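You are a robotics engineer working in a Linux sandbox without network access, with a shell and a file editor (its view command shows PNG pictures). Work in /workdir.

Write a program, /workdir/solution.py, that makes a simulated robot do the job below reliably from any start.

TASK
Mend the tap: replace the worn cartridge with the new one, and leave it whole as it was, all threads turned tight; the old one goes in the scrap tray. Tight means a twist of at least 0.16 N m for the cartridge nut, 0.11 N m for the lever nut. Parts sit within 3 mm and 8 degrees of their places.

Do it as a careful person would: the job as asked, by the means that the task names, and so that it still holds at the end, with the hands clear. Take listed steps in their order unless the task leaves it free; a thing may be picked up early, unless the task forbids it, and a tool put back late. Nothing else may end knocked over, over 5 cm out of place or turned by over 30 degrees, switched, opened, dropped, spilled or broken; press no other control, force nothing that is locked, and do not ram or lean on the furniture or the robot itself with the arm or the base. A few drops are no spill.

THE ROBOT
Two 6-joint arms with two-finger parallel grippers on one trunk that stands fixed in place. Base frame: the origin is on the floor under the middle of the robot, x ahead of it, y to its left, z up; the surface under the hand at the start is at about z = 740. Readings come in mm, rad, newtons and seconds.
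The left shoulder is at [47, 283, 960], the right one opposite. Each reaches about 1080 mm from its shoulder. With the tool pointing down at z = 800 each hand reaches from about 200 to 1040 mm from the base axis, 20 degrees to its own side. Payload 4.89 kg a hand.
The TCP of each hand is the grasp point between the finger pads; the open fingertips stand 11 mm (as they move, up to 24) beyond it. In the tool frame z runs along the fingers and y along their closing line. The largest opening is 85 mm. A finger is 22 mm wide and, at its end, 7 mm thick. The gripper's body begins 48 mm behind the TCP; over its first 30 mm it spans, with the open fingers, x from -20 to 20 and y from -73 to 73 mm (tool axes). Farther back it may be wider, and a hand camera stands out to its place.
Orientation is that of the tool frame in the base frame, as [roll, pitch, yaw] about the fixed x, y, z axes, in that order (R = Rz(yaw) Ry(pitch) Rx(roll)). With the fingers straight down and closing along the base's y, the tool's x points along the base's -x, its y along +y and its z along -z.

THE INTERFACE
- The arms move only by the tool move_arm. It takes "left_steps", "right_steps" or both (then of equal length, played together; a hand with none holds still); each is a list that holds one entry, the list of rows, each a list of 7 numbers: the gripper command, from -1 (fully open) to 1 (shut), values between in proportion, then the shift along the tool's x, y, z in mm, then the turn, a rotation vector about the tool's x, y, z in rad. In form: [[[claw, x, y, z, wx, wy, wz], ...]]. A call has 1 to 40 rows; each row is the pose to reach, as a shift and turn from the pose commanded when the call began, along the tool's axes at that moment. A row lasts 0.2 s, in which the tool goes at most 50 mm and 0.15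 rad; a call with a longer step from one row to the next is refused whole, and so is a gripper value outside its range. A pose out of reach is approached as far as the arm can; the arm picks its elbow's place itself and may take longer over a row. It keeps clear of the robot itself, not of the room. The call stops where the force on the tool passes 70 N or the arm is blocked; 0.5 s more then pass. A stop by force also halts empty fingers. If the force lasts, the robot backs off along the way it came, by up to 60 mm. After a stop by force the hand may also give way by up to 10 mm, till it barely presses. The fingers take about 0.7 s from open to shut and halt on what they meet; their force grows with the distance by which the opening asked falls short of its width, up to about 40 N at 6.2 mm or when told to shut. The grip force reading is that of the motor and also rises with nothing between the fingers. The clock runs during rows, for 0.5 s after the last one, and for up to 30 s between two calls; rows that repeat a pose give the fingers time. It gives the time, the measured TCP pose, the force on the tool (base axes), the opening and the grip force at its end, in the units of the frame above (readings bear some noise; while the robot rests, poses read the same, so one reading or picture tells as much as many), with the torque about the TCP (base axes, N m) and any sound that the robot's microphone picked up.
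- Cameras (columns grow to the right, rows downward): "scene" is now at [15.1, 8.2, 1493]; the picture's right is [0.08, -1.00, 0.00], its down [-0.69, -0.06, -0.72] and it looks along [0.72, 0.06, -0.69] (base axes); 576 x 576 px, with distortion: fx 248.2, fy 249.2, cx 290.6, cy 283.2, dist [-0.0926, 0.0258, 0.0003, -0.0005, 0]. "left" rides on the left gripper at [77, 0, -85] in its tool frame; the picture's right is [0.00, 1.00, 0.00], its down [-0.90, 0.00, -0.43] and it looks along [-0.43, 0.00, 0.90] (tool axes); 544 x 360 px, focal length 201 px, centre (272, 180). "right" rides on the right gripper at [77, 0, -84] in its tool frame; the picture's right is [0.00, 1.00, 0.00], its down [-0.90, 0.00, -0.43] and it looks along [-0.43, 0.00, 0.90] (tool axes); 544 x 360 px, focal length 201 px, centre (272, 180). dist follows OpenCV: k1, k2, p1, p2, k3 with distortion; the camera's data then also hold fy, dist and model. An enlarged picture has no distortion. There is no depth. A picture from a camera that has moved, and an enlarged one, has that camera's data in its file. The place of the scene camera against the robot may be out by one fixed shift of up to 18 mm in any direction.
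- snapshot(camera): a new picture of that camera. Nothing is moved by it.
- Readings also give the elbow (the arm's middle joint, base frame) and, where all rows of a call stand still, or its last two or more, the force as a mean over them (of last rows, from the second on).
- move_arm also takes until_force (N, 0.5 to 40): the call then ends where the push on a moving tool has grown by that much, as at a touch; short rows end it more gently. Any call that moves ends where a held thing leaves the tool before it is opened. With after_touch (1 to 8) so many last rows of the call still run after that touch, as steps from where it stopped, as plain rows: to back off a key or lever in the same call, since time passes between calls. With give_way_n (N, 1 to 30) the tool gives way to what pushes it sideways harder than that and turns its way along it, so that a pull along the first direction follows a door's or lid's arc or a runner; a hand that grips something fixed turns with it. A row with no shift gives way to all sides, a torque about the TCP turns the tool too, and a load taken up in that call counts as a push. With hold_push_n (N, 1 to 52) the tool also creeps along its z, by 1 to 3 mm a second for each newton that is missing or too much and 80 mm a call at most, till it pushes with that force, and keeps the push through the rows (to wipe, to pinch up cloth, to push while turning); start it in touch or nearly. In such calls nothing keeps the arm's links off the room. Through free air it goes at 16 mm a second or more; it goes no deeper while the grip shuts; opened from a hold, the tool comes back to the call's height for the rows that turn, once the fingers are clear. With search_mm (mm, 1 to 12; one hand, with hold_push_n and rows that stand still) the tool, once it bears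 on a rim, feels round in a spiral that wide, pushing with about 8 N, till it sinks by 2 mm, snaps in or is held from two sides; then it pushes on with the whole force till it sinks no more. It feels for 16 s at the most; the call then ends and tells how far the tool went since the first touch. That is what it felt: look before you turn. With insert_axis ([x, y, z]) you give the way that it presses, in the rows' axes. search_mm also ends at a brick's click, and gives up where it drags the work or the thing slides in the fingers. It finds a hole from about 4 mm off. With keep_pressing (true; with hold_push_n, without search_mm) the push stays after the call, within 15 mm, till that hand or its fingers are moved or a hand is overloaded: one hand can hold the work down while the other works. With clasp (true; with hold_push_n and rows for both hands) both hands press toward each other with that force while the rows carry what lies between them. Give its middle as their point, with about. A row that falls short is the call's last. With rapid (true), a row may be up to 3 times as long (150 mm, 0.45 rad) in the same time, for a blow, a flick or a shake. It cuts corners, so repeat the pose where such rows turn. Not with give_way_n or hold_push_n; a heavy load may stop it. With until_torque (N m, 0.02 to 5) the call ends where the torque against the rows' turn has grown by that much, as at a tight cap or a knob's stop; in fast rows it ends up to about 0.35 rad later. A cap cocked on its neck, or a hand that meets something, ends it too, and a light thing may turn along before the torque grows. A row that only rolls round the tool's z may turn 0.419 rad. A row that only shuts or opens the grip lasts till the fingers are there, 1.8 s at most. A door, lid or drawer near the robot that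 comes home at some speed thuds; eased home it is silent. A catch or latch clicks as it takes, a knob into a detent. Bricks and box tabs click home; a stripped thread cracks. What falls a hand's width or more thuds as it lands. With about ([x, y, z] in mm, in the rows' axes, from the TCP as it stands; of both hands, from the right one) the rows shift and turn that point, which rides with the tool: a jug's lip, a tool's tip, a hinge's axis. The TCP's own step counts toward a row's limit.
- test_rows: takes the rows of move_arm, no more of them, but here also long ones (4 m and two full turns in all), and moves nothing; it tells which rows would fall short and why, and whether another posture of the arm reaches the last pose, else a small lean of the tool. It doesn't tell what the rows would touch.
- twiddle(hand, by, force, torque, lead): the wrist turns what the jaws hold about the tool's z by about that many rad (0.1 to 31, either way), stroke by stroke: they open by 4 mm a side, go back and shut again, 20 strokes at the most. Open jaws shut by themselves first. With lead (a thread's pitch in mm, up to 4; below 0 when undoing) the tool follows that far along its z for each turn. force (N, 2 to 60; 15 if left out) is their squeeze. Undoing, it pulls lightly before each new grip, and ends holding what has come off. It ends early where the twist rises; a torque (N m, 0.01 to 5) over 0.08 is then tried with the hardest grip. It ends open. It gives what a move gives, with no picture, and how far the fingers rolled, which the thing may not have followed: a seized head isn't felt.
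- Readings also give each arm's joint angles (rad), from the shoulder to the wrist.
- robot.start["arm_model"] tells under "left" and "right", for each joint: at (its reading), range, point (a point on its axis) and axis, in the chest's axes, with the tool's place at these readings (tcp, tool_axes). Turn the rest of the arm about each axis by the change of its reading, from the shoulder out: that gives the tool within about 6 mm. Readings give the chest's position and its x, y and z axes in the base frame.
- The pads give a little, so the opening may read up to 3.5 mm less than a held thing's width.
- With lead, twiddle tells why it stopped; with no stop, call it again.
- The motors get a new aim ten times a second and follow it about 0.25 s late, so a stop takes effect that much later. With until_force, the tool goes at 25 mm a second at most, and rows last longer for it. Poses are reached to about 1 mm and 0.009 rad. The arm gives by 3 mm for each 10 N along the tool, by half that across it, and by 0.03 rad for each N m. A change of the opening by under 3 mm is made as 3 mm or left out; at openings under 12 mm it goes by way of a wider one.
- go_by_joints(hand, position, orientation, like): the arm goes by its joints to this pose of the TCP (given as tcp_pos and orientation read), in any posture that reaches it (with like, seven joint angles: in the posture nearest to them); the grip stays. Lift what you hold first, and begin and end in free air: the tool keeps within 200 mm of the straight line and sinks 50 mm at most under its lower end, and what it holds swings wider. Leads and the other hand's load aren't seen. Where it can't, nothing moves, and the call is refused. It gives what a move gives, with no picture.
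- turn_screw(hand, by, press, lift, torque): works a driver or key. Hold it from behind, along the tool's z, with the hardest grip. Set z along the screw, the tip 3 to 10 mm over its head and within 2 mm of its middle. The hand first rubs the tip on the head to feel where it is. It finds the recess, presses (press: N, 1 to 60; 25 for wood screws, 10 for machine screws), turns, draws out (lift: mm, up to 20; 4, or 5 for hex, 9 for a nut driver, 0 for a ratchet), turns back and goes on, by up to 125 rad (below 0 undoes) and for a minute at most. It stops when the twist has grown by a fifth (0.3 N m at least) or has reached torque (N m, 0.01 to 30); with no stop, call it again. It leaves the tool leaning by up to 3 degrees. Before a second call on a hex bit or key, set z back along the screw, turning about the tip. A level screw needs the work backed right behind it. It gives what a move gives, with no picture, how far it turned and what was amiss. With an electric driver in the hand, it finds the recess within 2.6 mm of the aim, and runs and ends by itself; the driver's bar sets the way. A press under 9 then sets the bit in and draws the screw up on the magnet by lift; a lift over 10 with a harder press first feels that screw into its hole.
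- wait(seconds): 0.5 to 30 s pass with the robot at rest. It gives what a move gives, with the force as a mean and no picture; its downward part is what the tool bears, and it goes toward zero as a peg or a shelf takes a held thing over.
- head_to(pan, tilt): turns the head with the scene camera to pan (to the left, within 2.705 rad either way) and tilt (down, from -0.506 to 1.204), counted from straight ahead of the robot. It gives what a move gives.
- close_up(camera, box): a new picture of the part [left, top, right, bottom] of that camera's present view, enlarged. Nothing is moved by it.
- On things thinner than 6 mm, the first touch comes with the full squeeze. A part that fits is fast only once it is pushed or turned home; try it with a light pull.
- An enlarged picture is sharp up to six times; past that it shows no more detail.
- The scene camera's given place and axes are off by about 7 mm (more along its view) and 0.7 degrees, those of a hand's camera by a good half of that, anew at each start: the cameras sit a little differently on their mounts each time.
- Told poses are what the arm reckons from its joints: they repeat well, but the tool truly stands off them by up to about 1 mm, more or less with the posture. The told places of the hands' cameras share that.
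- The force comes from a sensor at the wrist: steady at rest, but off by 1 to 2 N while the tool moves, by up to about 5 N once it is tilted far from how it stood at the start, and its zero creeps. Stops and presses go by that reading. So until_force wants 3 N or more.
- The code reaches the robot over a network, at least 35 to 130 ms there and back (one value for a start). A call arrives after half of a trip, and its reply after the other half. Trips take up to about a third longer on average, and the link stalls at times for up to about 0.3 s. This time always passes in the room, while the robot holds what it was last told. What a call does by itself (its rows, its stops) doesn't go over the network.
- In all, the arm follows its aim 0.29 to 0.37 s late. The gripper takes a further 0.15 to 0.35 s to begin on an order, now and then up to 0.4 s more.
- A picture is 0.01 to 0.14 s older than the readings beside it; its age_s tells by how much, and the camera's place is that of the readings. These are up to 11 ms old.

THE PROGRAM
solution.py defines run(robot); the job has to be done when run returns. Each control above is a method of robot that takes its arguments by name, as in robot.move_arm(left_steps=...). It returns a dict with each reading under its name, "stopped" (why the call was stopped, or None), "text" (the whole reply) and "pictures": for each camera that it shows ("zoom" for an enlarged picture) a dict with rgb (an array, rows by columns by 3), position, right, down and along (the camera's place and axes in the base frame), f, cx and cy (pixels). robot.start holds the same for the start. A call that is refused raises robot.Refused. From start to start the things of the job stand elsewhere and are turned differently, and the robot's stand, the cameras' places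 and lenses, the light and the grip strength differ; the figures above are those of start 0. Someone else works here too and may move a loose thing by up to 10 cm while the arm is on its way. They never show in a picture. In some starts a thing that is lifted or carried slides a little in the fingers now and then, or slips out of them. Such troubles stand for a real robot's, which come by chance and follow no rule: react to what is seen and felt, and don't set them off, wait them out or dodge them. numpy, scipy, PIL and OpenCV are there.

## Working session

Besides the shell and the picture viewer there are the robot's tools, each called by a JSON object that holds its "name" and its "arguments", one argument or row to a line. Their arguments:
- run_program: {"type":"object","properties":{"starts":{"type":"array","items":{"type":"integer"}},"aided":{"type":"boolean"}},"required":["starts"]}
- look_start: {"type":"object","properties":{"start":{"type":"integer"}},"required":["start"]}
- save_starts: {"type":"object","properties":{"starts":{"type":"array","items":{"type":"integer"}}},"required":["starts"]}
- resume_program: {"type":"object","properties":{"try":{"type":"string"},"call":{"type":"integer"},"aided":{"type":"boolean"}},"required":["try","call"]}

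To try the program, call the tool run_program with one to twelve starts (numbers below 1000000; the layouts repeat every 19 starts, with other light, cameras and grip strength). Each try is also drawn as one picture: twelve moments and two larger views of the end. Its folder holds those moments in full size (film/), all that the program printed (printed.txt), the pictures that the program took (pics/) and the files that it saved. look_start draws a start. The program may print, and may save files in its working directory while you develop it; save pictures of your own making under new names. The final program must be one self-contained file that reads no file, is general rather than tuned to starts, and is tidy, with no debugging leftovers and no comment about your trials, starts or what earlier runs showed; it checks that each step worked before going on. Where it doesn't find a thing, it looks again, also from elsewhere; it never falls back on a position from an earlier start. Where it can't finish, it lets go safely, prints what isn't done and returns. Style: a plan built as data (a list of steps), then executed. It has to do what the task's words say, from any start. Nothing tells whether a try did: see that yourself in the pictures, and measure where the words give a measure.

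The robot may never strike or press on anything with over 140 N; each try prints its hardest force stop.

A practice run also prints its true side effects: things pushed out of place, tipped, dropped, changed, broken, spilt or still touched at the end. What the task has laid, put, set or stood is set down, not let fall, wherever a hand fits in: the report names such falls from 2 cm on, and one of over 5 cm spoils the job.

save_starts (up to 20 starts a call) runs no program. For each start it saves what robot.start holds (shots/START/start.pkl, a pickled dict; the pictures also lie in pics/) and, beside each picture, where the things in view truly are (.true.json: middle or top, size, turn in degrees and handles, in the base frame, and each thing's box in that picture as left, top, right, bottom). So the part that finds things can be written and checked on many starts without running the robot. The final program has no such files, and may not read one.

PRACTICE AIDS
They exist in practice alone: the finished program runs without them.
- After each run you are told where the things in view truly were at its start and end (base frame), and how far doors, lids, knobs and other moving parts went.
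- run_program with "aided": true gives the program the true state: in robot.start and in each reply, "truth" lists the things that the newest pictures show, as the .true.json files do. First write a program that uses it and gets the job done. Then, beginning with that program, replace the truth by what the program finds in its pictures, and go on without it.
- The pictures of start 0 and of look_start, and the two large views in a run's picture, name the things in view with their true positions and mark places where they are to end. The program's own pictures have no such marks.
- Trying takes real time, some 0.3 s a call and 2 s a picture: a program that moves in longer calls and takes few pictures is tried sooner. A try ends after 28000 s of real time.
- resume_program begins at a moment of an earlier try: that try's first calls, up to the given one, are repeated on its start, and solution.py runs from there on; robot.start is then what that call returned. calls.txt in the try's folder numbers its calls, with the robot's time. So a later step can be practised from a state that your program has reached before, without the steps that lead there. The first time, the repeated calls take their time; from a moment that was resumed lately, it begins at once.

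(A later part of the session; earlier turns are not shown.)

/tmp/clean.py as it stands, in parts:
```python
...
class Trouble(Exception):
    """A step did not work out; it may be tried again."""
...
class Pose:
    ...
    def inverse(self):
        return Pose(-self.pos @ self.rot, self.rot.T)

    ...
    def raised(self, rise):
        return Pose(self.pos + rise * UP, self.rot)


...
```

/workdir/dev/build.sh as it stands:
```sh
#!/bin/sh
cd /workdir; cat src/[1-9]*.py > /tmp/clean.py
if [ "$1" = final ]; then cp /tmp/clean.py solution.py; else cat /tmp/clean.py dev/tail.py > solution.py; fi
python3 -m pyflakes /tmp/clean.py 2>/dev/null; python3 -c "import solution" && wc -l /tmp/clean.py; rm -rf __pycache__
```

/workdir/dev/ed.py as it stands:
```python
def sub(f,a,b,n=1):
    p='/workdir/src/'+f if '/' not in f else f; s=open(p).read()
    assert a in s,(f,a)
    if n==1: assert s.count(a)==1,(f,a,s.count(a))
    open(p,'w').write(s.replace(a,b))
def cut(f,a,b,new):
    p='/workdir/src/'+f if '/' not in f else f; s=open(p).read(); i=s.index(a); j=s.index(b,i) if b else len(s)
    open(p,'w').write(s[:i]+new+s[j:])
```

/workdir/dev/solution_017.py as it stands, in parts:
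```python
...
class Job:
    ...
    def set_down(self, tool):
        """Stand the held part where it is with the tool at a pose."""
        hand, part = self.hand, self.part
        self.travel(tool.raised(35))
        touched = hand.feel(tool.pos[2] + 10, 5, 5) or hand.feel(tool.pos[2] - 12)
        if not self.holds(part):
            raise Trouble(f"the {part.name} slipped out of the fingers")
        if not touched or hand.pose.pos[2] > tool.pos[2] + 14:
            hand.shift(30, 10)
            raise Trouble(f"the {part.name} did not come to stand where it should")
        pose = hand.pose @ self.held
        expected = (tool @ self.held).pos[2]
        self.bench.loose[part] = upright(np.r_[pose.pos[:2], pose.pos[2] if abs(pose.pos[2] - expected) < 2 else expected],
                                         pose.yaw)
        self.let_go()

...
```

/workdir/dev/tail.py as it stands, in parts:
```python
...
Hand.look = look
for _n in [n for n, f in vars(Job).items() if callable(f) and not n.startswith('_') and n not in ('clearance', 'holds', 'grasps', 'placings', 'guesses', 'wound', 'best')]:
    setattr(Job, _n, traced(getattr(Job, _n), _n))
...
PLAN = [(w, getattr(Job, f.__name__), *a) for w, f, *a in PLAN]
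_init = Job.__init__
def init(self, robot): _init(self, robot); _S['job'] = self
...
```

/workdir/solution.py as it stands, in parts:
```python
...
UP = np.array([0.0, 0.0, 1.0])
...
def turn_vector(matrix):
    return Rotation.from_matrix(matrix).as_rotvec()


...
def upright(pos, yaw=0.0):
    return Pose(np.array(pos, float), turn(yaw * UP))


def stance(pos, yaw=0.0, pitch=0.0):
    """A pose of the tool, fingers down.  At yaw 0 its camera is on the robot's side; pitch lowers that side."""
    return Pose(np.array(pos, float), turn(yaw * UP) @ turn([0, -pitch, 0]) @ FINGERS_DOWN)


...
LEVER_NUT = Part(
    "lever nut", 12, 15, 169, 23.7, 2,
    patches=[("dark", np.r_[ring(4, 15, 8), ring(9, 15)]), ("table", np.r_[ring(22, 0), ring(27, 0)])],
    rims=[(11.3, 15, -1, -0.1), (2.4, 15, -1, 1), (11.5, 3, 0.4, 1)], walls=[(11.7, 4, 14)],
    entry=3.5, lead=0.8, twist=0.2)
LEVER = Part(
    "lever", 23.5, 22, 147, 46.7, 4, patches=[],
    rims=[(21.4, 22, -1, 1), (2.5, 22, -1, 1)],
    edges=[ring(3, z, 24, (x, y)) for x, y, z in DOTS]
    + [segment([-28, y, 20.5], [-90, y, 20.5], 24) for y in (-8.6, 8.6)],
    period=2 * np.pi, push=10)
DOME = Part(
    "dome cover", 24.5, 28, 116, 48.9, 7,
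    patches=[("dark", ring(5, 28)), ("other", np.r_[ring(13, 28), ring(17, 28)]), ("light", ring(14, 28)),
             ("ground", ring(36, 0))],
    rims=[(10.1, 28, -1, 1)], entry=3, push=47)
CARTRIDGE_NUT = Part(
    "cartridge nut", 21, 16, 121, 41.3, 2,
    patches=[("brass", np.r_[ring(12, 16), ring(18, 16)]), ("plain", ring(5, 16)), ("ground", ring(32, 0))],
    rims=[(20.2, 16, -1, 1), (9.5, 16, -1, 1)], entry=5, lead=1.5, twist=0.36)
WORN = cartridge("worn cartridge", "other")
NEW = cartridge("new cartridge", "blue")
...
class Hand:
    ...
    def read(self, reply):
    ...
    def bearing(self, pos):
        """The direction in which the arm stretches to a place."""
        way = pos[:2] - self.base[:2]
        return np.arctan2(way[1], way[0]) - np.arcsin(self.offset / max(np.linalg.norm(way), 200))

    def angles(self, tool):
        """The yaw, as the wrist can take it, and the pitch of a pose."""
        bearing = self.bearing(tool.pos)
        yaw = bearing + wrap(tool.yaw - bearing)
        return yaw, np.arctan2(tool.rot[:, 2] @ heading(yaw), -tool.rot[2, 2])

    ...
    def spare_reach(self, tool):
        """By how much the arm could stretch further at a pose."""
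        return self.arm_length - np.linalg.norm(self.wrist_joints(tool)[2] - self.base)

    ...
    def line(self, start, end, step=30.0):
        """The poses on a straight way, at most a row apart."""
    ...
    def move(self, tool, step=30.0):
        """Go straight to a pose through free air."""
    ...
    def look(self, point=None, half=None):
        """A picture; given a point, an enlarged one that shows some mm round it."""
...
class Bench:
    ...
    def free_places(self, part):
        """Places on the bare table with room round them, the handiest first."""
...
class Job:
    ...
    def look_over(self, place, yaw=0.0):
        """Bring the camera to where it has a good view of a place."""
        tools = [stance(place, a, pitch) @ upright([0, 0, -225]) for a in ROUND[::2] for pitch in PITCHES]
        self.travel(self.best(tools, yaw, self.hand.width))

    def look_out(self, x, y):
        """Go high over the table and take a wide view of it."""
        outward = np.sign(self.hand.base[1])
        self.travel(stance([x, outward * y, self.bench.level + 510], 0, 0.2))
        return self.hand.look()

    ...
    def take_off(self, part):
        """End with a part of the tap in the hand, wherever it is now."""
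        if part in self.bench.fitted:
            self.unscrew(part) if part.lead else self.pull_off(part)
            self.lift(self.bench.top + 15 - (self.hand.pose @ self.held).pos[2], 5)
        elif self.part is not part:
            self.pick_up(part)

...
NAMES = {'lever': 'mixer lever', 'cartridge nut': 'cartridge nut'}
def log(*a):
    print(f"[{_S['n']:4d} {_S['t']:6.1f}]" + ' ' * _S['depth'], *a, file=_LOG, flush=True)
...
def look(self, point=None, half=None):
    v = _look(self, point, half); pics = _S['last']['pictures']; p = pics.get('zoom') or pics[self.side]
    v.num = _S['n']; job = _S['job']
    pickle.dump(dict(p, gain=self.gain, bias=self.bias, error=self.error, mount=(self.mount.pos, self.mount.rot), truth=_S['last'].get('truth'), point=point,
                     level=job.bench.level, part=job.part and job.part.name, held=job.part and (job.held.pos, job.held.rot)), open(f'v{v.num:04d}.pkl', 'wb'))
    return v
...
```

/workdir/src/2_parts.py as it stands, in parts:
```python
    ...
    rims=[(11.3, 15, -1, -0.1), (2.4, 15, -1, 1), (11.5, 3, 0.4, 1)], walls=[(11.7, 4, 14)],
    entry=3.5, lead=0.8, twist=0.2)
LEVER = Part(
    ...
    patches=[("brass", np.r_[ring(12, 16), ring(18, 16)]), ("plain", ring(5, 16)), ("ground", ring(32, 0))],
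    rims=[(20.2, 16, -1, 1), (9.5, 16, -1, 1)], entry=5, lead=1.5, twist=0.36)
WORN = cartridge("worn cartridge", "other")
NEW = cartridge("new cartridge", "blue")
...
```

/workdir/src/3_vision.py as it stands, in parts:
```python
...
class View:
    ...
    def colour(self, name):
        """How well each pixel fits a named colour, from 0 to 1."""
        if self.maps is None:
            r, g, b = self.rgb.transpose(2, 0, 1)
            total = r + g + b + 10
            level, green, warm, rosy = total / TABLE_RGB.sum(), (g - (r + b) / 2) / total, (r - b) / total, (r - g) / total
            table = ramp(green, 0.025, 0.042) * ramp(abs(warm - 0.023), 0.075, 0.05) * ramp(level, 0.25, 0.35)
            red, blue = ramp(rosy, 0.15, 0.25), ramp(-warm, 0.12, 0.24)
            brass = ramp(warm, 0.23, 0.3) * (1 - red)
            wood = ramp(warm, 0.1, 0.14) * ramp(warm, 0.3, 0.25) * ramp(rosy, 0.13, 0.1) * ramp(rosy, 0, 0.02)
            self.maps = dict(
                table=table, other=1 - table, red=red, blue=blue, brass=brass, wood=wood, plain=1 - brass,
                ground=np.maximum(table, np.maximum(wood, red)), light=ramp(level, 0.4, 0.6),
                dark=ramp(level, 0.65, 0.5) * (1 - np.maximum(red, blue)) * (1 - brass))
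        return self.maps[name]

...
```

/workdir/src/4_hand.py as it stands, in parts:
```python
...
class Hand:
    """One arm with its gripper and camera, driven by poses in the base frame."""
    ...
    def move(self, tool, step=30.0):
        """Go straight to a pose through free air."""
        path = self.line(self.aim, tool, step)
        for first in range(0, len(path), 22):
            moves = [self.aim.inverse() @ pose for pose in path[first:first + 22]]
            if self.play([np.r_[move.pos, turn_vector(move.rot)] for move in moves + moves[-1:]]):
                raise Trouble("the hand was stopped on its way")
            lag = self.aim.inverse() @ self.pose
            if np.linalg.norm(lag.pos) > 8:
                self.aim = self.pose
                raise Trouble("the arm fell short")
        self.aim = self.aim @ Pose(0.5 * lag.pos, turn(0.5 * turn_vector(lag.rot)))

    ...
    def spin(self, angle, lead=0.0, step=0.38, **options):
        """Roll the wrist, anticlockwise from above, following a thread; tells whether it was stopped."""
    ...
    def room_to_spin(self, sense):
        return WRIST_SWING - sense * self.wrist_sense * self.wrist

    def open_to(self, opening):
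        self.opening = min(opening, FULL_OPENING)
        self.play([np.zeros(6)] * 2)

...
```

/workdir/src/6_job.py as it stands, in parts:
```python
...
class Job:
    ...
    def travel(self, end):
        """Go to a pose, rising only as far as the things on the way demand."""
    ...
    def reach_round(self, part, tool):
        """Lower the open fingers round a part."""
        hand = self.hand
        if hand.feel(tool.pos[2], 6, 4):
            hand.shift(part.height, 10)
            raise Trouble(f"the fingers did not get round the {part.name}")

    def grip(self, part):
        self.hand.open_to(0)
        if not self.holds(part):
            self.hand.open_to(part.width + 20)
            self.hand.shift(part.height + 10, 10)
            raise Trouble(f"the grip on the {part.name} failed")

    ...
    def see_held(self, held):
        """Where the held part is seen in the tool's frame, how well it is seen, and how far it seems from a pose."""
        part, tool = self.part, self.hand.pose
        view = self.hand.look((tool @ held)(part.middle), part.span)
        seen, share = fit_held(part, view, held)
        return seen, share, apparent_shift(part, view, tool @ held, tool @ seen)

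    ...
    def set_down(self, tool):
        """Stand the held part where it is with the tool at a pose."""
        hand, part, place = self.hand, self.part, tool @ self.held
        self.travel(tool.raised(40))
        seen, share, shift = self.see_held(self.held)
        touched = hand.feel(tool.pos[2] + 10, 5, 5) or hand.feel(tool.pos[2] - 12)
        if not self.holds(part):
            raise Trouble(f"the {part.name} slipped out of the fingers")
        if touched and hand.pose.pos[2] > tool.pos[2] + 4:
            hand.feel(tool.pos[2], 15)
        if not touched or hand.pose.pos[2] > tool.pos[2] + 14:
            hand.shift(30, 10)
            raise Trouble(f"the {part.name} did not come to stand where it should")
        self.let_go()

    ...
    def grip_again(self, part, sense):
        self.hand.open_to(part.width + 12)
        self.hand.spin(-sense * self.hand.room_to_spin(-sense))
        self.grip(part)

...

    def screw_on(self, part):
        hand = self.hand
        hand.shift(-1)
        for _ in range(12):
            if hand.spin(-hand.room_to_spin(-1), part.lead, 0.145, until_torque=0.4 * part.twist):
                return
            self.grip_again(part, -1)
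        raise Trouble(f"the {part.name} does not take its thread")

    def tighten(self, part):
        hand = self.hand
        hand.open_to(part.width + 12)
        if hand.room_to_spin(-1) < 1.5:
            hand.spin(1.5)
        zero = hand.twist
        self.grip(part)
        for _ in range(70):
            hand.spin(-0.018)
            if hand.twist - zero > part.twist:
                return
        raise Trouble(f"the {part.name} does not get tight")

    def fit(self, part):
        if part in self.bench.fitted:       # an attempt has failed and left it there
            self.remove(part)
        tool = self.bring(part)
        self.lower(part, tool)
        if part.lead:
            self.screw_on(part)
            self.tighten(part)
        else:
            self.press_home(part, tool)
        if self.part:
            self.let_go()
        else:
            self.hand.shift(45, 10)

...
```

```bash
cd /workdir/dev; python3 - <<'EOF'
from ed import *
cut('6_job.py','    def screw_on(self','    def fit(self','''    def screw_on(self, part):
        hand = self.hand
        hand.shift(-1)
        for _ in range(14):
            if hand.spin(-hand.room_to_spin(-1), part.lead, 0.145, until_torque=0.35 * part.twist) and self.tighten(part):
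                return
            self.grip_again(part, -1)
        raise Trouble(f"the {part.name} does not get tight")

    def tighten(self, part):
        """Turn a nut on in small steps, for as long as it resists; tells whether it got tight."""
        hand = self.hand
        hand.open_to(part.width + 12)
        if hand.room_to_spin(-1) < 1.5:
            hand.spin(1.5)
        zero, most = hand.twist, 0.0
        self.grip(part)
        for step in range(60):
            hand.spin(-0.022)
            most = max(most, hand.twist - zero)
            if most > part.twist or (step > 12 and most < 0.3 * part.twist):
                break
        return most > part.twist

''')
sub('6_job.py','''            self.screw_on(part)
            self.tighten(part)
''','''            self.screw_on(part)
''')
sub('2_parts.py','lead=0.8, twist=0.2)','lead=0.8, twist=0.26)')
sub('2_parts.py','lead=1.5, twist=0.36)','lead=1.5, twist=0.38)')
sub('6_job.py','''        if hand.feel(tool.pos[2], 6, 4):
''','''        if hand.feel(tool.pos[2], 6, 4) and hand.pose.pos[2] > tool.pos[2] + 4:
''')
sub('6_job.py','''        hand, part, place = self.hand, self.part, tool @ self.held
        self.travel(tool.raised(40))
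        seen, share, shift = self.see_held(self.held)
''','''        hand, part = self.hand, self.part
        self.travel(tool.raised(40))
''')
sub('6_job.py','tool.pos[2] + 14:','tool.pos[2] + 22:')
sub('4_hand.py','''            lag = self.aim.inverse() @ self.pose
            if np.linalg.norm(lag.pos) > 8:
                self.aim = self.pose
                raise Trouble("the arm fell short")
''','''            if np.linalg.norm(self.aim.pos - self.pose.pos) > 6:
                self.open_to(self.opening)
            if np.linalg.norm(self.aim.pos - self.pose.pos) > 6:
                self.aim = self.pose
                raise Trouble("the arm fell short")
        lag = self.aim.inverse() @ self.pose
''')
sub('3_vision.py','plain=1 - brass,','plain=1 - brass,\n                grey=(1 - table) * (1 - np.maximum(red, blue)),')
sub('2_parts.py','"worn cartridge", "other"','"worn cartridge", "grey"')
sub('../dev/tail.py','''_init = Job.__init__''','''_feel = Hand.feel
def feel(self, z, force=4.0, step=2.0):
    if step == 5 and _S['job'].part: _S['job'].see_held(_S['job'].held)
    return _feel(self, z, force, step)
Hand.feel = feel
_init = Job.__init__''')
sub('../dev/tail.py',"'wound', 'best')","'wound', 'best', 'over_tap')")
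EOF
./build.sh
```

```text
1190 /tmp/clean.py
```

{"name": "run_program", "arguments": {
  "starts": [7,12,14,15,16,17,18,19,21,25,26,30],
  "aided": true
}}

```text
start 7: the program ran to its end; ended at 779 s after 395 calls; force stops 0; side effects: none; picture: runs/021_start7/film.png
truly, at the start (base frame, mm): new cartridge middle [817.0, -22.0, 778.0], turned 78.0 degrees; mixer lever middle [714.0, 150.0, 898.0], turned -90.0 degrees; dome cover middle [750.0, 150.0, 870.0], turned -90.0 degrees; lever nut middle [750.0, 150.0, 916.0], turned -90.0 degrees; scrap top [651.0, -95.0, 744.0], turned -73.0 degrees; scrap tray middle [651.0, -95.0, 754.0], turned -73.0 degrees
truly, at the end (base frame, mm): new cartridge middle [750.0, 149.0, 880.0], turned 90.0 degrees; mixer lever middle [715.0, 148.0, 898.0], turned -87.0 degrees; dome cover middle [750.0, 150.0, 870.0], turned -95.0 degrees; lever nut middle [750.0, 150.0, 916.0], turned 164.0 degrees; worn cartridge middle [652.0, -95.0, 782.0], turned -120.0 degrees; scrap top [651.0, -95.0, 744.0], turned -73.0 degrees
The tap is mended.
t 778.5 calls 395

start 12: the program ran to its end; ended at 837 s after 445 calls; force stops 0; side effects: none; picture: runs/021_start12/film.png
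truly, at the start (base frame, mm): new cartridge middle [756.0, 91.0, 778.0], turned 7.0 degrees; mixer lever middle [614.0, 150.0, 898.0], turned -90.0 degrees; dome cover middle [650.0, 150.0, 870.0], turned -90.0 degrees; lever nut middle [650.0, 150.0, 916.0], turned -90.0 degrees; scrap top [660.0, -130.0, 744.0], turned -90.0 degrees; tap leaflet middle [911.0, 404.0, 873.0], turned -87.0 degrees
truly, at the end (base frame, mm): new cartridge middle [650.0, 150.0, 880.0], turned 0.0 degrees; mixer lever middle [615.0, 150.0, 898.0], turned -91.0 degrees; dome cover middle [650.0, 150.0, 870.0], turned -90.0 degrees; lever nut middle [650.0, 150.0, 916.0], turned -41.0 degrees; worn cartridge middle [660.0, -132.0, 782.0], turned -120.0 degrees; scrap top [660.0, -130.0, 744.0], turned -90.0 degrees
The tap is mended.
t 837.3 calls 445

start 14: the program ran to its end; ended at 788 s after 438 calls; force stops 0; side effects: none; picture: runs/021_start14/film.png
truly, at the start (base frame, mm): new cartridge middle [763.0, 18.0, 778.0], turned -93.0 degrees; mixer lever middle [614.0, 100.0, 898.0], turned -90.0 degrees; dome cover middle [650.0, 100.0, 870.0], turned -90.0 degrees; lever nut middle [650.0, 100.0, 916.0], turned -90.0 degrees; scrap top [547.0, -100.0, 744.0], turned 111.0 degrees; scrap tray middle [547.0, -100.0, 754.0], turned 111.0 degrees
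truly, at the end (base frame, mm): new cartridge middle [650.0, 100.0, 880.0], turned -90.0 degrees; mixer lever middle [615.0, 100.0, 898.0], turned -90.0 degrees; dome cover middle [650.0, 100.0, 870.0], turned -97.0 degrees; lever nut middle [650.0, 100.0, 916.0], turned 159.0 degrees; worn cartridge middle [548.0, -100.0, 782.0], turned -120.0 degrees; scrap top [547.0, -100.0, 744.0], turned 111.0 degrees
screw the lever nut tight: the lever nut is no longer where it was seen
The tap is mended.
t 787.4 calls 438

start 15: the program ran to its end; ended at 788 s after 436 calls; force stops 0; side effects: none; picture: runs/021_start15/film.png
truly, at the start (base frame, mm): new cartridge middle [563.0, 15.0, 778.0], turned -97.0 degrees; mixer lever middle [664.0, 100.0, 898.0], turned -90.0 degrees; dome cover middle [700.0, 100.0, 870.0], turned -90.0 degrees; lever nut middle [700.0, 100.0, 916.0], turned -90.0 degrees; scrap top [664.0, -148.0, 744.0], turned -108.0 degrees
truly, at the end (base frame, mm): new cartridge middle [701.0, 100.0, 880.0], turned -91.0 degrees; mixer lever middle [665.0, 99.0, 898.0], turned -88.0 degrees; dome cover middle [700.0, 100.0, 870.0], turned -49.0 degrees; lever nut middle [700.0, 100.0, 916.0], turned 165.0 degrees; worn cartridge middle [664.0, -148.0, 782.0], turned -120.0 degrees; scrap top [664.0, -148.0, 744.0], turned -108.0 degrees
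press on the dome cover: the hand was stopped on its way
The tap is mended.
t 787.6 calls 436

start 16: the program ran to its end; ended at 714 s after 377 calls; force stops 0; side effects: none; picture: runs/021_start16/film.png
truly, at the start (base frame, mm): new cartridge middle [601.0, 42.0, 778.0], turned -52.0 degrees; mixer lever middle [714.0, 200.0, 898.0], turned -90.0 degrees; dome cover middle [750.0, 200.0, 870.0], turned -90.0 degrees; lever nut middle [750.0, 200.0, 916.0], turned -90.0 degrees; scrap top [760.0, -80.0, 744.0], turned -90.0 degrees
truly, at the end (base frame, mm): new cartridge middle [750.0, 200.0, 880.0], turned -91.0 degrees; mixer lever middle [715.0, 200.0, 898.0], turned -91.0 degrees; dome cover middle [750.0, 200.0, 870.0], turned -90.0 degrees; lever nut middle [750.0, 200.0, 916.0], turned 174.0 degrees; worn cartridge middle [760.0, -81.0, 782.0], turned -120.0 degrees; scrap top [760.0, -80.0, 744.0], turned -90.0 degrees
The tap is mended.
t 713.8 calls 377

start 17: the program ran to its end; ended at 793 s after 416 calls; force stops 0; side effects: none; picture: runs/021_start17/film.png
truly, at the start (base frame, mm): new cartridge middle [535.0, 75.0, 778.0], turned -135.0 degrees; mixer lever middle [714.0, 100.0, 898.0], turned -90.0 degrees; dome cover middle [750.0, 100.0, 870.0], turned -90.0 degrees; lever nut middle [750.0, 100.0, 916.0], turned -90.0 degrees; scrap top [760.0, -180.0, 744.0], turned -90.0 degrees; scrap tray middle [760.0, -180.0, 754.0], turned -90.0 degrees
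truly, at the end (base frame, mm): new cartridge middle [750.0, 100.0, 880.0], turned -90.0 degrees; mixer lever middle [715.0, 100.0, 898.0], turned -91.0 degrees; dome cover middle [750.0, 100.0, 870.0], turned -90.0 degrees; lever nut middle [750.0, 100.0, 916.0], turned 162.0 degrees; worn cartridge middle [757.0, -179.0, 782.0], turned -120.0 degrees; scrap top [760.0, -180.0, 744.0], turned -90.0 degrees
The tap is mended.
t 792.8 calls 416

start 18: the program ran to its end; ended at 753 s after 402 calls; force stops 0; side effects: none; picture: runs/021_start18/film.png
truly, at the start (base frame, mm): new cartridge middle [626.0, -90.0, 778.0], turned 85.0 degrees; mixer lever middle [664.0, 100.0, 898.0], turned -90.0 degrees; dome cover middle [700.0, 100.0, 870.0], turned -90.0 degrees; lever nut middle [700.0, 100.0, 916.0], turned -90.0 degrees; scrap top [710.0, -180.0, 744.0], turned -90.0 degrees; scrap tray middle [710.0, -180.0, 754.0], turned -90.0 degrees
truly, at the end (base frame, mm): new cartridge middle [700.0, 100.0, 880.0], turned 90.0 degrees; mixer lever middle [665.0, 100.0, 898.0], turned -90.0 degrees; dome cover middle [700.0, 100.0, 870.0], turned -96.0 degrees; lever nut middle [700.0, 100.0, 916.0], turned 160.0 degrees; worn cartridge middle [710.0, -179.0, 782.0], turned -120.0 degrees; scrap top [710.0, -180.0, 744.0], turned -90.0 degrees
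The tap is mended.
t 752.4 calls 402

start 19: the program ran to its end; ended at 711 s after 396 calls; force stops 0; side effects: none; picture: runs/021_start19/film.png
truly, at the start (base frame, mm): new cartridge middle [614.0, 80.0, 778.0], turned 179.0 degrees; mixer lever middle [714.0, 150.0, 898.0], turned -90.0 degrees; dome cover middle [750.0, 150.0, 870.0], turned -90.0 degrees; lever nut middle [750.0, 150.0, 916.0], turned -90.0 degrees; scrap top [760.0, -130.0, 744.0], turned -90.0 degrees
truly, at the end (base frame, mm): new cartridge middle [751.0, 150.0, 880.0], turned -177.0 degrees; mixer lever middle [715.0, 150.0, 898.0], turned -90.0 degrees; dome cover middle [750.0, 150.0, 870.0], turned -90.0 degrees; lever nut middle [750.0, 150.0, 916.0], turned 161.0 degrees; worn cartridge middle [761.0, -131.0, 782.0], turned -120.0 degrees; scrap top [760.0, -130.0, 744.0], turned -90.0 degrees
The tap is mended.
t 710.6 calls 396

start 21: the program ran to its end; ended at 748 s after 420 calls; force stops 0; side effects: none; picture: runs/021_start21/film.png
truly, at the start (base frame, mm): new cartridge middle [516.0, 96.0, 778.0], turned 103.0 degrees; mixer lever middle [614.0, 50.0, 898.0], turned -90.0 degrees; dome cover middle [650.0, 50.0, 870.0], turned -90.0 degrees; lever nut middle [650.0, 50.0, 916.0], turned -90.0 degrees; scrap top [569.0, -122.0, 744.0], turned 136.0 degrees; scrap tray middle [569.0, -122.0, 754.0], turned 136.0 degrees
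truly, at the end (base frame, mm): new cartridge middle [650.0, 49.0, 880.0], turned 89.0 degrees; mixer lever middle [615.0, 52.0, 898.0], turned -93.0 degrees; dome cover middle [650.0, 50.0, 870.0], turned -90.0 degrees; lever nut middle [650.0, 50.0, 916.0], turned 156.0 degrees; worn cartridge middle [572.0, -125.0, 782.0], turned -120.0 degrees; scrap top [569.0, -122.0, 744.0], turned 136.0 degrees
The tap is mended.
t 747.7 calls 420

start 25: the program ran to its end; ended at 523 s after 467 calls; force stops 0; side effects: none; picture: runs/021_start25/film.png
truly, at the start (base frame, mm): new cartridge middle [577.0, -135.0, 778.0], turned -43.0 degrees; mixer lever middle [664.0, 50.0, 898.0], turned -90.0 degrees; dome cover middle [700.0, 50.0, 870.0], turned -90.0 degrees; lever nut middle [700.0, 50.0, 916.0], turned -90.0 degrees; scrap top [744.0, -117.0, 744.0], turned -170.0 degrees; tap leaflet middle [895.0, 207.0, 873.0], turned -89.0 degrees
truly, at the end (base frame, mm): new cartridge middle [439.0, 40.0, 752.0], turned -129.0 degrees; mixer lever middle [485.0, 180.0, 751.0], turned -90.0 degrees; cartridge nut middle [560.0, 320.0, 748.0], turned 92.0 degrees; dome cover middle [481.0, -51.0, 754.0], turned -90.0 degrees; lever nut middle [671.0, 260.0, 747.0], turned 45.0 degrees; worn cartridge middle [744.0, -116.0, 782.0], turned -120.0 degrees; scrap top [744.0, -117.0, 744.0], turned -170.0 degrees; scrap tray middle [744.0, -117.0, 754.0], turned -170.0 degrees
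push in the new cartridge: the hand was stopped on its way
push in the new cartridge: the new cartridge was not found
push in the new cartridge: the new cartridge was not found
push in the new cartridge: the new cartridge was not found
Not done: push in the new cartridge; screw the cartridge nut tight; press on the dome cover; put on the lever; screw the lever nut tight; take the hand away
t 523.3 calls 467

start 26: the program ran to its end; ended at 767 s after 401 calls; force stops 0; side effects: none; picture: runs/021_start26/film.png
truly, at the start (base frame, mm): new cartridge middle [817.0, -22.0, 778.0], turned 78.0 degrees; mixer lever middle [714.0, 150.0, 898.0], turned -90.0 degrees; dome cover middle [750.0, 150.0, 870.0], turned -90.0 degrees; lever nut middle [750.0, 150.0, 916.0], turned -90.0 degrees; scrap top [651.0, -95.0, 744.0], turned -73.0 degrees
truly, at the end (base frame, mm): new cartridge middle [750.0, 150.0, 880.0], turned 89.0 degrees; mixer lever middle [715.0, 150.0, 898.0], turned -90.0 degrees; dome cover middle [750.0, 150.0, 870.0], turned -91.0 degrees; lever nut middle [750.0, 150.0, 916.0], turned 166.0 degrees; worn cartridge middle [651.0, -97.0, 782.0], turned -120.0 degrees; scrap top [651.0, -95.0, 744.0], turned -73.0 degrees
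screw the lever nut tight: the grip on the lever nut failed
The tap is mended.
t 767.2 calls 401

start 30: the program ran to its end; ended at 797 s after 426 calls; force stops 0; side effects: none; picture: runs/021_start30/film.png
truly, at the start (base frame, mm): new cartridge middle [912.0, 0.0, 778.0], turned -59.0 degrees; mixer lever middle [764.0, 150.0, 898.0], turned -90.0 degrees; dome cover middle [800.0, 150.0, 870.0], turned -90.0 degrees; lever nut middle [800.0, 150.0, 916.0], turned -90.0 degrees; scrap top [810.0, -130.0, 744.0], turned -90.0 degrees
truly, at the end (base frame, mm): new cartridge middle [800.0, 150.0, 880.0], turned -92.0 degrees; mixer lever middle [764.0, 151.0, 898.0], turned -92.0 degrees; dome cover middle [800.0, 150.0, 870.0], turned -90.0 degrees; lever nut middle [800.0, 150.0, 916.0], turned -176.0 degrees; worn cartridge middle [808.0, -132.0, 782.0], turned -120.0 degrees; scrap top [810.0, -130.0, 744.0], turned -90.0 degrees
The tap is mended.
t 797.0 calls 426
```

```bash
cd /workdir; for s in 15 25; do grep -m1 -B9 -A4 "TROUBLE" runs/021_start$s/log.txt | sed -e 's/  */ /g' | cut -c1-200 | grep -v "TROUBLE [bf]"; grep -m2 MOVED runs/021_start$s/log.txt; done; grep -m1 -B9 "TROUBLE" runs/021_start26/log.txt | sed -e 's/  */ /g' | cut -c1-170; grep -m2 MOVED runs/021_start26/log.txt;  for d in runs/021_*; do grep -E "HELD" $d/log.txt | python3 -c "
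import sys,re
for l in sys.stdin:
    m=re.search(r'HELD (.*) true-believed \[(.*)\] tilt (\d+)',l); d=[float(x) for x in m[2].split()]
    if max(map(abs,d))>2.5: print('$d',l[:14],m[1],d,m[3])
"; done; grep -c "> lay_aside" runs/021_*/log.txt | cut -d: -f2 | tr '\n' ' '
```

```text
[ 304 544.4] > see_held P([ 0.14 0. 28.1 ] y-0.2 t0.1)
[ 305 544.4] HELD dome cover true-believed [ 0.08 -0.12 -0.1 ] tilt 0 dyaw 0.0
[ 305 544.4] < fit_held dome cover V305 P([ 0.14 0. 28.1 ] y-0.2 t0.1) = [P([ 1.71 -0.35 25.76] y-0.2 t0.2),1.00] TRUE@544 c[440.0, 50.0, 754.0] z[740.0, 768.0] y-90.0 tilt0
[ 305 544.4] < see_held = [P([ 1.71 -0.35 25.76] y-0.2 t0.2),1.00,0.79] 
[ 305 544.4] > lift 20
[ 306 545.9] . 4 [ 1. -0.02 -0.02 -20. 0. 0. 0. ] -> [439.9, 50.1, 787.4] F [0.4, 0.1, -0.2] T -0.02 w 48.8 q 0.518 
[ 306 545.9] > travel P([700.12 99.82 958.2 ] y-0.4 t0.1)
[ 307 548.1] . 7 [ 1. -0.17 -0.13 -165. -0. -0. 0. ] -> [439.7, 50.1, 952.6] F [0.5, -0.1, -0.4] T -0.01 w 48.8 q 0.52 
[ 308 549.7] . 10 [ 1. -260.35 49.52 -5.46 0. -0. 0.01] -> [578.6, 76.0, 955.5] F [0.5, -0.3, 1.3] T 0.02 w 24.0 q 0.361 stopped in row 5 (left hand): the held thing left the tool; the commanded pose 
[ 308 549.7] ! TROUBLE travel the hand was stopped on its way
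[ 308 549.7] > take_stock 
[ 309 550.7] . 2 [1. 0. 0. 0. 0. 0. 0.] -> [578.6, 76.1, 955.3] F [0.6, -0.1, 0.7] T 0.01 w 0.0 q 0.363 
[ 315  558.2]     MOVED dome cover [-57.49 -12.2   -0.1 ] tilt 0 yaw -50.0 tcp [578.4  76.  965. ]
[ 222 397.4] . 2 [ 1. -0.21 -0.27 0.15 -0. 0. 0. ] -> [699.2, 50.7, 954.0] F [-0.2, 0.0, -0.1] T 0.0 w 8.0 q 0.346 
[ 222 397.4] > see_held P([-1.66 -0.51 74.61] y-0.2 t1.5)
[ 223 397.4] HELD new cartridge true-believed [-0.18 -0.64 0.9 ] tilt 0 dyaw -0.5
[ 223 397.4] < fit_held new cartridge V223 P([-1.66 -0.51 74.61] y-0.2 t1.5) = [P([-1.75 0.13 75.31] y-0.2 t1.9),0.51] TRUE@397 c[699.0, 50.0, 922.0] z[883.0, 960.0] y0.0 tilt0
[ 223 397.4] < see_held = [P([-1.75 0.13 75.31] y-0.2 t1.9),0.51,0.77] 
[ 223 397.4] > lay_aside 
[ 223 397.4] > set_down P([390.02 59.89 810.5 ] y-0.2 t0.1)
[ 223 397.4] > travel P([390.02 59.89 850.5 ] y-0.2 t0.1)
[ 224 400.6] . 12 [ 1. 309.4 10.77 13.23 -0. 0. 0.01] -> [390.5, 60.8, 940.1] F [-0.2, 0.2, 0.4] T 0.0 w 0.0 q 0.55 stopped in row 12 (left hand): the held thing left the tool; the commanded pose is n
[ 224 400.6] ! TROUBLE travel the hand was stopped on its way
[ 224 400.6] ! TROUBLE set_down the hand was stopped on its way
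[ 224 400.6] ! TROUBLE lay_aside the hand was stopped on its way
[ 231  409.7]     MOVED new cartridge [ 48.21 -20.95 -25.6 ] tilt 90 yaw -129.0 tcp [390.3  61.3 964.7]
[ 332 622.4] < fit_standing lever nut V332 P([720.26 359.34 739.9 ] y-44.9 t0.0) = [P([720.37 359.5 739.9 ] y-44.9 t0.0),0.90] TRUE@622 c[721.0, 359.0, 747.0] z[740.0, 75
[ 333 624.3] . 2 [-0.08 0. 0. 0. 0. 0. 0. ] -> [719.9, 359.1, 803.9] F [-0.7, 0.1, 0.4] T 0.01 w 46.0 q -0.112 
[ 334 625.6] . 3 [-0.08 -0.35 0.29 10.05 -0. -0. 0. ] -> [719.9, 360.1, 794.3] F [-0.9, 0.5, 0.8] T 0.02 w 46.0 q -0.113 
[ 334 625.6] > reach_round lever nut P([720.37 359.5 765.81] y-0.0 t0.0)
[ 335 628.2] . 9 [-0.08 -0.03 0.05 28.25 0. 0. 0. ] {'until_force': 6} -> [720.1, 360.0, 766.2] F [-0.2, 0.4, 0.4] T 0.02 w 46.0 q -0.113 
[ 335 628.2] > grip lever nut
[ 336 629.9] . 2 [1. 0. 0. 0. 0. 0. 0.] -> [720.1, 360.2, 766.2] F [0.0, 0.7, 0.6] T 0.02 w 0.0 q -0.112 
[ 337 631.6] . 2 [-0.03 0. 0. 0. 0. 0. 0. ] -> [720.1, 360.2, 766.1] F [-0.3, 0.6, 0.5] T 0.01 w 43.7 q -0.112 
[ 338 633.2] . 4 [ -0.03 0.02 -0.04 -25. 0. 0. 0. ] -> [719.9, 359.5, 790.7] F [-0.7, 0.1, -0.2] T -0.01 w 43.7 q -0.11 
[ 338 633.2] ! TROUBLE grip the grip on the lever nut failed
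[ 342  638.2]     MOVED lever nut [-16.26 -51.34  -0.4 ] tilt 0 yaw 44.0 tcp [720.7 359.4 964.7]
runs/021_start12 [ 373  684.0]  lever nut [0.01, -0.14, 3.7] 0
runs/021_start12 [ 376  688.8]  lever nut [0.58, 0.01, 5.9] 0
runs/021_start25 [ 198  360.1]  new cartridge [0.53, -0.41, -3.1] 0
6 4 5 4 5 5 4 4 6 4 5 4 
```

```bash
cd /workdir; cat > dev/exp_drop.py <<'EOF'

def drop(job, part):
    hand, bench = job.hand, job.bench
    rng = np.random.default_rng(int(hand.robot.start['left_tcp_pos'][0] * 10) + len(part.name) * 7 + int(part.seat))
    tilted = int(hand.robot.start['left_tcp_pos'][1] * 10) % 3 > 0
    job.take_off(part)
    place = next(p for p in bench.free_places(part) if 150 < hand.spare_reach(stance(p + 225 * UP, hand.bearing(p))) < 420 and p[0] > 480)
    z = max(hand.pose.pos[2], 950)
    hand.move(stance(np.r_[hand.pose.pos[:2], z], *hand.angles(hand.pose)))
    if tilted:
        yaw = hand.bearing(place) + rng.choice([-1, 1]) * rng.uniform(1.2, 2.0)
        job.travel(stance(np.r_[place[:2], z + 60], yaw))
        hand.move(stance(np.r_[place[:2], z + 60], yaw, rng.uniform(1.2, 1.9) * -1))
        hand.move(stance(np.r_[place[:2], z - 40], *hand.angles(hand.aim)))
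        hand.open_to(part.width + 20)
        hand.move(stance(np.r_[place[:2], z + 60], *hand.angles(hand.aim)))
        hand.move(stance(np.r_[place[:2], z + 60], yaw))
    else:
        path = hand.line(hand.aim, stance(np.r_[place[:2], z], *hand.angles(hand.aim)))
        k = rng.integers(0, len(path))
        hand.move(path[k - 1]) if False else None
        rows = [[1 if i < k - 2 else 1 - 2 * (part.width + 20) / 85, *np.r_[(m := hand.aim.inverse() @ p).pos, turn_vector(m.rot)].tolist()] for i, p in enumerate(path + path[-1:] * 2)]
        hand.read(hand.robot.move_arm(left_steps=[rows])); hand.aim = hand.pose
    job.part = None; hand.open_to(85); hand.robot.wait(seconds=3)
    name = NAMES.get(part.name, part.name); _S['truth'].pop(name, None)
    job.look_over(place); hand.look()
    if name not in _S['truth']: job.look_out(520, 120)
    t = _S['truth'].get(name)
    print(part.name, 'tilted' if tilted else 'level', t and (np.round(np.array(t['centre'][:2]) - place[:2]).tolist(), t['foot_top_z'], t['tilt']))
    if t and t['centre'][2] > 700:
        place = np.r_[t['centre'][:2], bench.level]; bench.loose[part] = upright(place)
        try:
            job.look_over(place); a = hand.look(place, 150); b = hand.look(np.array(t['centre'], float), part.span + 15)
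            log('SAMPLE', part.name, '|', a.num, b.num, t['tilt'])
        except Trouble: pass
PLAN = PLAN[:4] + [("drop", drop, p) for p in (LEVER_NUT, LEVER, DOME, CARTRIDGE_NUT, WORN, NEW)]
EOF
dev/build.sh; cat dev/exp_drop.py >> solution.py
```

```text
1190 /tmp/clean.py
```

{"name": "run_program", "arguments": {
  "starts": [38,40,42,45,46,47,48,52,54],
  "aided": true
}}

```text
start 38: the program ran to its end; ended at 372 s after 221 calls; force stops 0; side effects: mx worn was dropped, not set down; picture: runs/022_start38/film.png
truly, at the start (base frame, mm): new cartridge middle [614.0, 80.0, 778.0], turned 179.0 degrees; mixer lever middle [714.0, 150.0, 898.0], turned -90.0 degrees; dome cover middle [750.0, 150.0, 870.0], turned -90.0 degrees; lever nut middle [750.0, 150.0, 916.0], turned -90.0 degrees; scrap top [760.0, -130.0, 744.0], turned -90.0 degrees; scrap tray middle [760.0, -130.0, 754.0], turned -90.0 degrees
truly, at the end (base frame, mm): new cartridge middle [639.0, 38.0, 753.0], turned 116.0 degrees; mixer lever middle [1102.0, 349.0, 750.0], turned 118.0 degrees; cartridge nut middle [407.0, 481.0, 748.0], turned 6.0 degrees; dome cover middle [638.0, 440.0, 754.0], turned 163.0 degrees; lever nut middle [685.0, 280.0, 752.0], turned 32.0 degrees; worn cartridge middle [645.0, 265.0, 752.0], turned 7.0 degrees; scrap top [760.0, -130.0, 744.0], turned -90.0 degrees; scrap tray middle [760.0, -130.0, 754.0], turned -90.0 degrees
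lever nut level ([37.0, -193.0], [908.0, 924.0], 2)
lever level ([340.0, -16.0], [734.0, 767.0], 5)
dome cover level ([-72.0, 80.0], [740.0, 768.0], 180)
cartridge nut level ([-173.0, 191.0], [740.0, 756.0], 180)
worn cartridge level ([65.0, -25.0], [736.0, 769.0], 90)
new cartridge level ([49.0, 48.0], [740.0, 765.0], 90)
The tap is mended.
t 371.8 calls 221

start 40: the program ran to its end; ended at 397 s after 213 calls; force stops 0; side effects: mx worn was dropped, not set down; picture: runs/022_start40/film.png
truly, at the start (base frame, mm): new cartridge middle [516.0, 96.0, 778.0], turned 103.0 degrees; mixer lever middle [614.0, 50.0, 898.0], turned -90.0 degrees; dome cover middle [650.0, 50.0, 870.0], turned -90.0 degrees; lever nut middle [650.0, 50.0, 916.0], turned -90.0 degrees; scrap top [569.0, -122.0, 744.0], turned 136.0 degrees; scrap tray middle [569.0, -122.0, 754.0], turned 136.0 degrees; tap leaflet middle [925.0, 287.0, 873.0], turned -74.0 degrees
truly, at the end (base frame, mm): 
lever nut level None
lever level None
dome cover level None
cartridge nut level None
worn cartridge level None
new cartridge level None
The tap is mended.
t 397.0 calls 213

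start 42: the program ran to its end; ended at 195 s after 112 calls; force stops 0; side effects: mx knob is still touched; mx worn is still touched; mx lever is still touched; picture: runs/022_start42/film.png
truly, at the start (base frame, mm): new cartridge middle [668.0, 55.0, 778.0], turned 171.0 degrees; mixer lever middle [814.0, 200.0, 898.0], turned -90.0 degrees; dome cover middle [850.0, 200.0, 870.0], turned -90.0 degrees; lever nut middle [850.0, 200.0, 916.0], turned -90.0 degrees; scrap top [834.0, -3.0, 744.0], turned -170.0 degrees
truly, at the end (base frame, mm): new cartridge middle [668.0, 55.0, 778.0], turned 171.0 degrees; mixer lever middle [815.0, 200.0, 897.0], turned -91.0 degrees; dome cover middle [850.0, 200.0, 870.0], turned -90.0 degrees; scrap top [834.0, -3.0, 744.0], turned -170.0 degrees; tap leaflet middle [1102.0, 445.0, 873.0], turned -107.0 degrees
drop: the hand was stopped on its way
drop: the hand was stopped on its way
drop: the hand was stopped on its way
drop: the hand was stopped on its way
Not done: drop; drop; drop; drop; drop; drop
t 194.6 calls 112

start 45: the program ran to its end; ended at 400 s after 207 calls; force stops 0; side effects: mx ring is still touched; picture: runs/022_start45/film.png
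truly, at the start (base frame, mm): new cartridge middle [817.0, -22.0, 778.0], turned 78.0 degrees; mixer lever middle [714.0, 150.0, 898.0], turned -90.0 degrees; dome cover middle [750.0, 150.0, 870.0], turned -90.0 degrees; lever nut middle [750.0, 150.0, 916.0], turned -90.0 degrees; scrap top [651.0, -95.0, 744.0], turned -73.0 degrees; scrap tray middle [651.0, -95.0, 754.0], turned -73.0 degrees
truly, at the end (base frame, mm): new cartridge middle [817.0, -22.0, 778.0], turned 78.0 degrees; mixer lever middle [758.0, 251.0, 755.0], turned -8.0 degrees; cartridge nut middle [690.0, 383.0, 936.0], turned 176.0 degrees; dome cover middle [611.0, 671.0, 754.0], turned 23.0 degrees; lever nut middle [820.0, 257.0, 747.0], turned 117.0 degrees; worn cartridge middle [751.0, 150.0, 881.0], turned -87.0 degrees; scrap top [651.0, -95.0, 744.0], turned -73.0 degrees; tap leaflet middle [944.0, 454.0, 873.0], turned -90.0 degrees
lever nut tilted None
lever tilted ([38.0, -109.0], [740.0, 771.0], 4)
dome cover tilted ([-89.0, 291.0], [740.0, 768.0], 0)
drop: the hand was stopped on its way
drop: the hand was stopped on its way
drop: the hand was stopped on its way
drop: the hand was stopped on its way
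Not done: drop; drop; drop
t 399.7 calls 207

start 46: the program ran to its end; ended at 374 s after 219 calls; force stops 0; side effects: mx worn was dropped, not set down; picture: runs/022_start46/film.png
truly, at the start (base frame, mm): new cartridge middle [507.0, 7.0, 778.0], turned 53.0 degrees; mixer lever middle [614.0, 200.0, 898.0], turned -90.0 degrees; dome cover middle [650.0, 200.0, 870.0], turned -90.0 degrees; lever nut middle [650.0, 200.0, 916.0], turned -90.0 degrees; scrap top [660.0, -80.0, 744.0], turned -90.0 degrees; tap leaflet middle [833.0, 593.0, 873.0], turned -98.0 degrees
truly, at the end (base frame, mm): new cartridge middle [472.0, 16.0, 752.0], turned 148.0 degrees; mixer lever middle [511.0, 289.0, 751.0], turned -53.0 degrees; cartridge nut middle [645.0, 376.0, 748.0], turned 95.0 degrees; dome cover middle [524.0, 394.0, 754.0], turned -90.0 degrees; lever nut middle [587.0, 375.0, 747.0], turned 73.0 degrees; worn cartridge middle [573.0, 406.0, 752.0], turned -37.0 degrees; scrap top [660.0, -80.0, 744.0], turned -90.0 degrees; scrap tray middle [660.0, -80.0, 754.0], turned -90.0 degrees
lever nut level ([11.0, -44.0], [740.0, 755.0], 0)
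lever level ([21.0, -51.0], [740.0, 762.0], 0)
dome cover level ([24.0, -46.0], [740.0, 768.0], 0)
cartridge nut level ([55.0, -144.0], [740.0, 756.0], 0)
worn cartridge level ([-17.0, -114.0], [735.0, 768.0], 91)
new cartridge level ([-18.0, -64.0], [736.0, 769.0], 90)
The tap is mended.
t 374.1 calls 219

start 47: the program ran to its end; ended at 197 s after 114 calls; force stops 0; side effects: mx knob is still touched; mx lever is still touched; picture: runs/022_start47/film.png
truly, at the start (base frame, mm): new cartridge middle [578.0, -97.0, 778.0], turned -39.0 degrees; mixer lever middle [714.0, 50.0, 898.0], turned -90.0 degrees; dome cover middle [750.0, 50.0, 870.0], turned -90.0 degrees; lever nut middle [750.0, 50.0, 916.0], turned -90.0 degrees; scrap top [760.0, -230.0, 744.0], turned -90.0 degrees
truly, at the end (base frame, mm): new cartridge middle [578.0, -97.0, 778.0], turned -39.0 degrees; mixer lever middle [712.0, 48.0, 894.0], turned -87.0 degrees; dome cover middle [750.0, 50.0, 870.0], turned -90.0 degrees; scrap top [760.0, -230.0, 744.0], turned -90.0 degrees; tap leaflet middle [967.0, 268.0, 873.0], turned -83.0 degrees
drop: the hand was stopped on its way
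drop: the hand was stopped on its way
drop: the hand was stopped on its way
drop: the arm fell short
Not done: drop; drop; drop; drop; drop; drop
t 197.3 calls 114

start 48: the program ran to its end; ended at 192 s after 112 calls; force stops 0; side effects: mx knob is still touched; picture: runs/022_start48/film.png
truly, at the start (base frame, mm): new cartridge middle [687.0, 73.0, 778.0], turned 106.0 degrees; mixer lever middle [814.0, 150.0, 898.0], turned -90.0 degrees; dome cover middle [850.0, 150.0, 870.0], turned -90.0 degrees; lever nut middle [850.0, 150.0, 916.0], turned -90.0 degrees; scrap top [860.0, -130.0, 744.0], turned -90.0 degrees
truly, at the end (base frame, mm): new cartridge middle [687.0, 73.0, 778.0], turned 106.0 degrees; mixer lever middle [814.0, 150.0, 898.0], turned -90.0 degrees; dome cover middle [850.0, 150.0, 870.0], turned -90.0 degrees; scrap top [860.0, -130.0, 744.0], turned -90.0 degrees
drop: the arm fell short
drop: the arm fell short
drop: the arm fell short
drop: the arm fell short
Not done: drop; drop; drop; drop; drop; drop
t 191.7 calls 112

start 52: the program ran to its end; ended at 273 s after 279 calls; force stops 0; side effects: none; picture: runs/022_start52/film.png
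truly, at the start (base frame, mm): new cartridge middle [763.0, 18.0, 778.0], turned -93.0 degrees; mixer lever middle [614.0, 100.0, 898.0], turned -90.0 degrees; dome cover middle [650.0, 100.0, 870.0], turned -90.0 degrees; lever nut middle [650.0, 100.0, 916.0], turned -90.0 degrees; scrap top [547.0, -100.0, 744.0], turned 111.0 degrees; tap leaflet middle [961.0, 418.0, 873.0], turned -78.0 degrees
truly, at the end (base frame, mm): new cartridge middle [763.0, 18.0, 778.0], turned -93.0 degrees; mixer lever middle [488.0, 169.0, 751.0], turned -167.0 degrees; dome cover middle [650.0, 100.0, 870.0], turned -90.0 degrees; lever nut middle [622.0, 392.0, 747.0], turned 111.0 degrees; worn cartridge middle [650.0, 100.0, 880.0], turned -90.0 degrees; scrap top [547.0, -100.0, 744.0], turned 111.0 degrees
lever nut tilted ([-28.0, 82.0], [740.0, 755.0], 0)
drop: the arm fell short
drop: the arm fell short
drop: the lever was not found
drop: the lever was not found
Not done: drop; drop; drop; drop; drop
t 272.0 calls 279

start 54: the program ran to its end; ended at 183 s after 112 calls; force stops 0; side effects: mx knob is still touched; picture: runs/022_start54/film.png
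truly, at the start (base frame, mm): new cartridge middle [601.0, 42.0, 778.0], turned -52.0 degrees; mixer lever middle [714.0, 200.0, 898.0], turned -90.0 degrees; dome cover middle [750.0, 200.0, 870.0], turned -90.0 degrees; lever nut middle [750.0, 200.0, 916.0], turned -90.0 degrees; scrap top [760.0, -80.0, 744.0], turned -90.0 degrees; scrap tray middle [760.0, -80.0, 754.0], turned -90.0 degrees
truly, at the end (base frame, mm): new cartridge middle [601.0, 42.0, 778.0], turned -52.0 degrees; mixer lever middle [714.0, 200.0, 898.0], turned -90.0 degrees; dome cover middle [750.0, 200.0, 870.0], turned -90.0 degrees; scrap top [760.0, -80.0, 744.0], turned -90.0 degrees
drop: the arm fell short
drop: the arm fell short
drop: the arm fell short
drop: the arm fell short
Not done: drop; drop; drop; drop; drop; drop
t 182.5 calls 112
```

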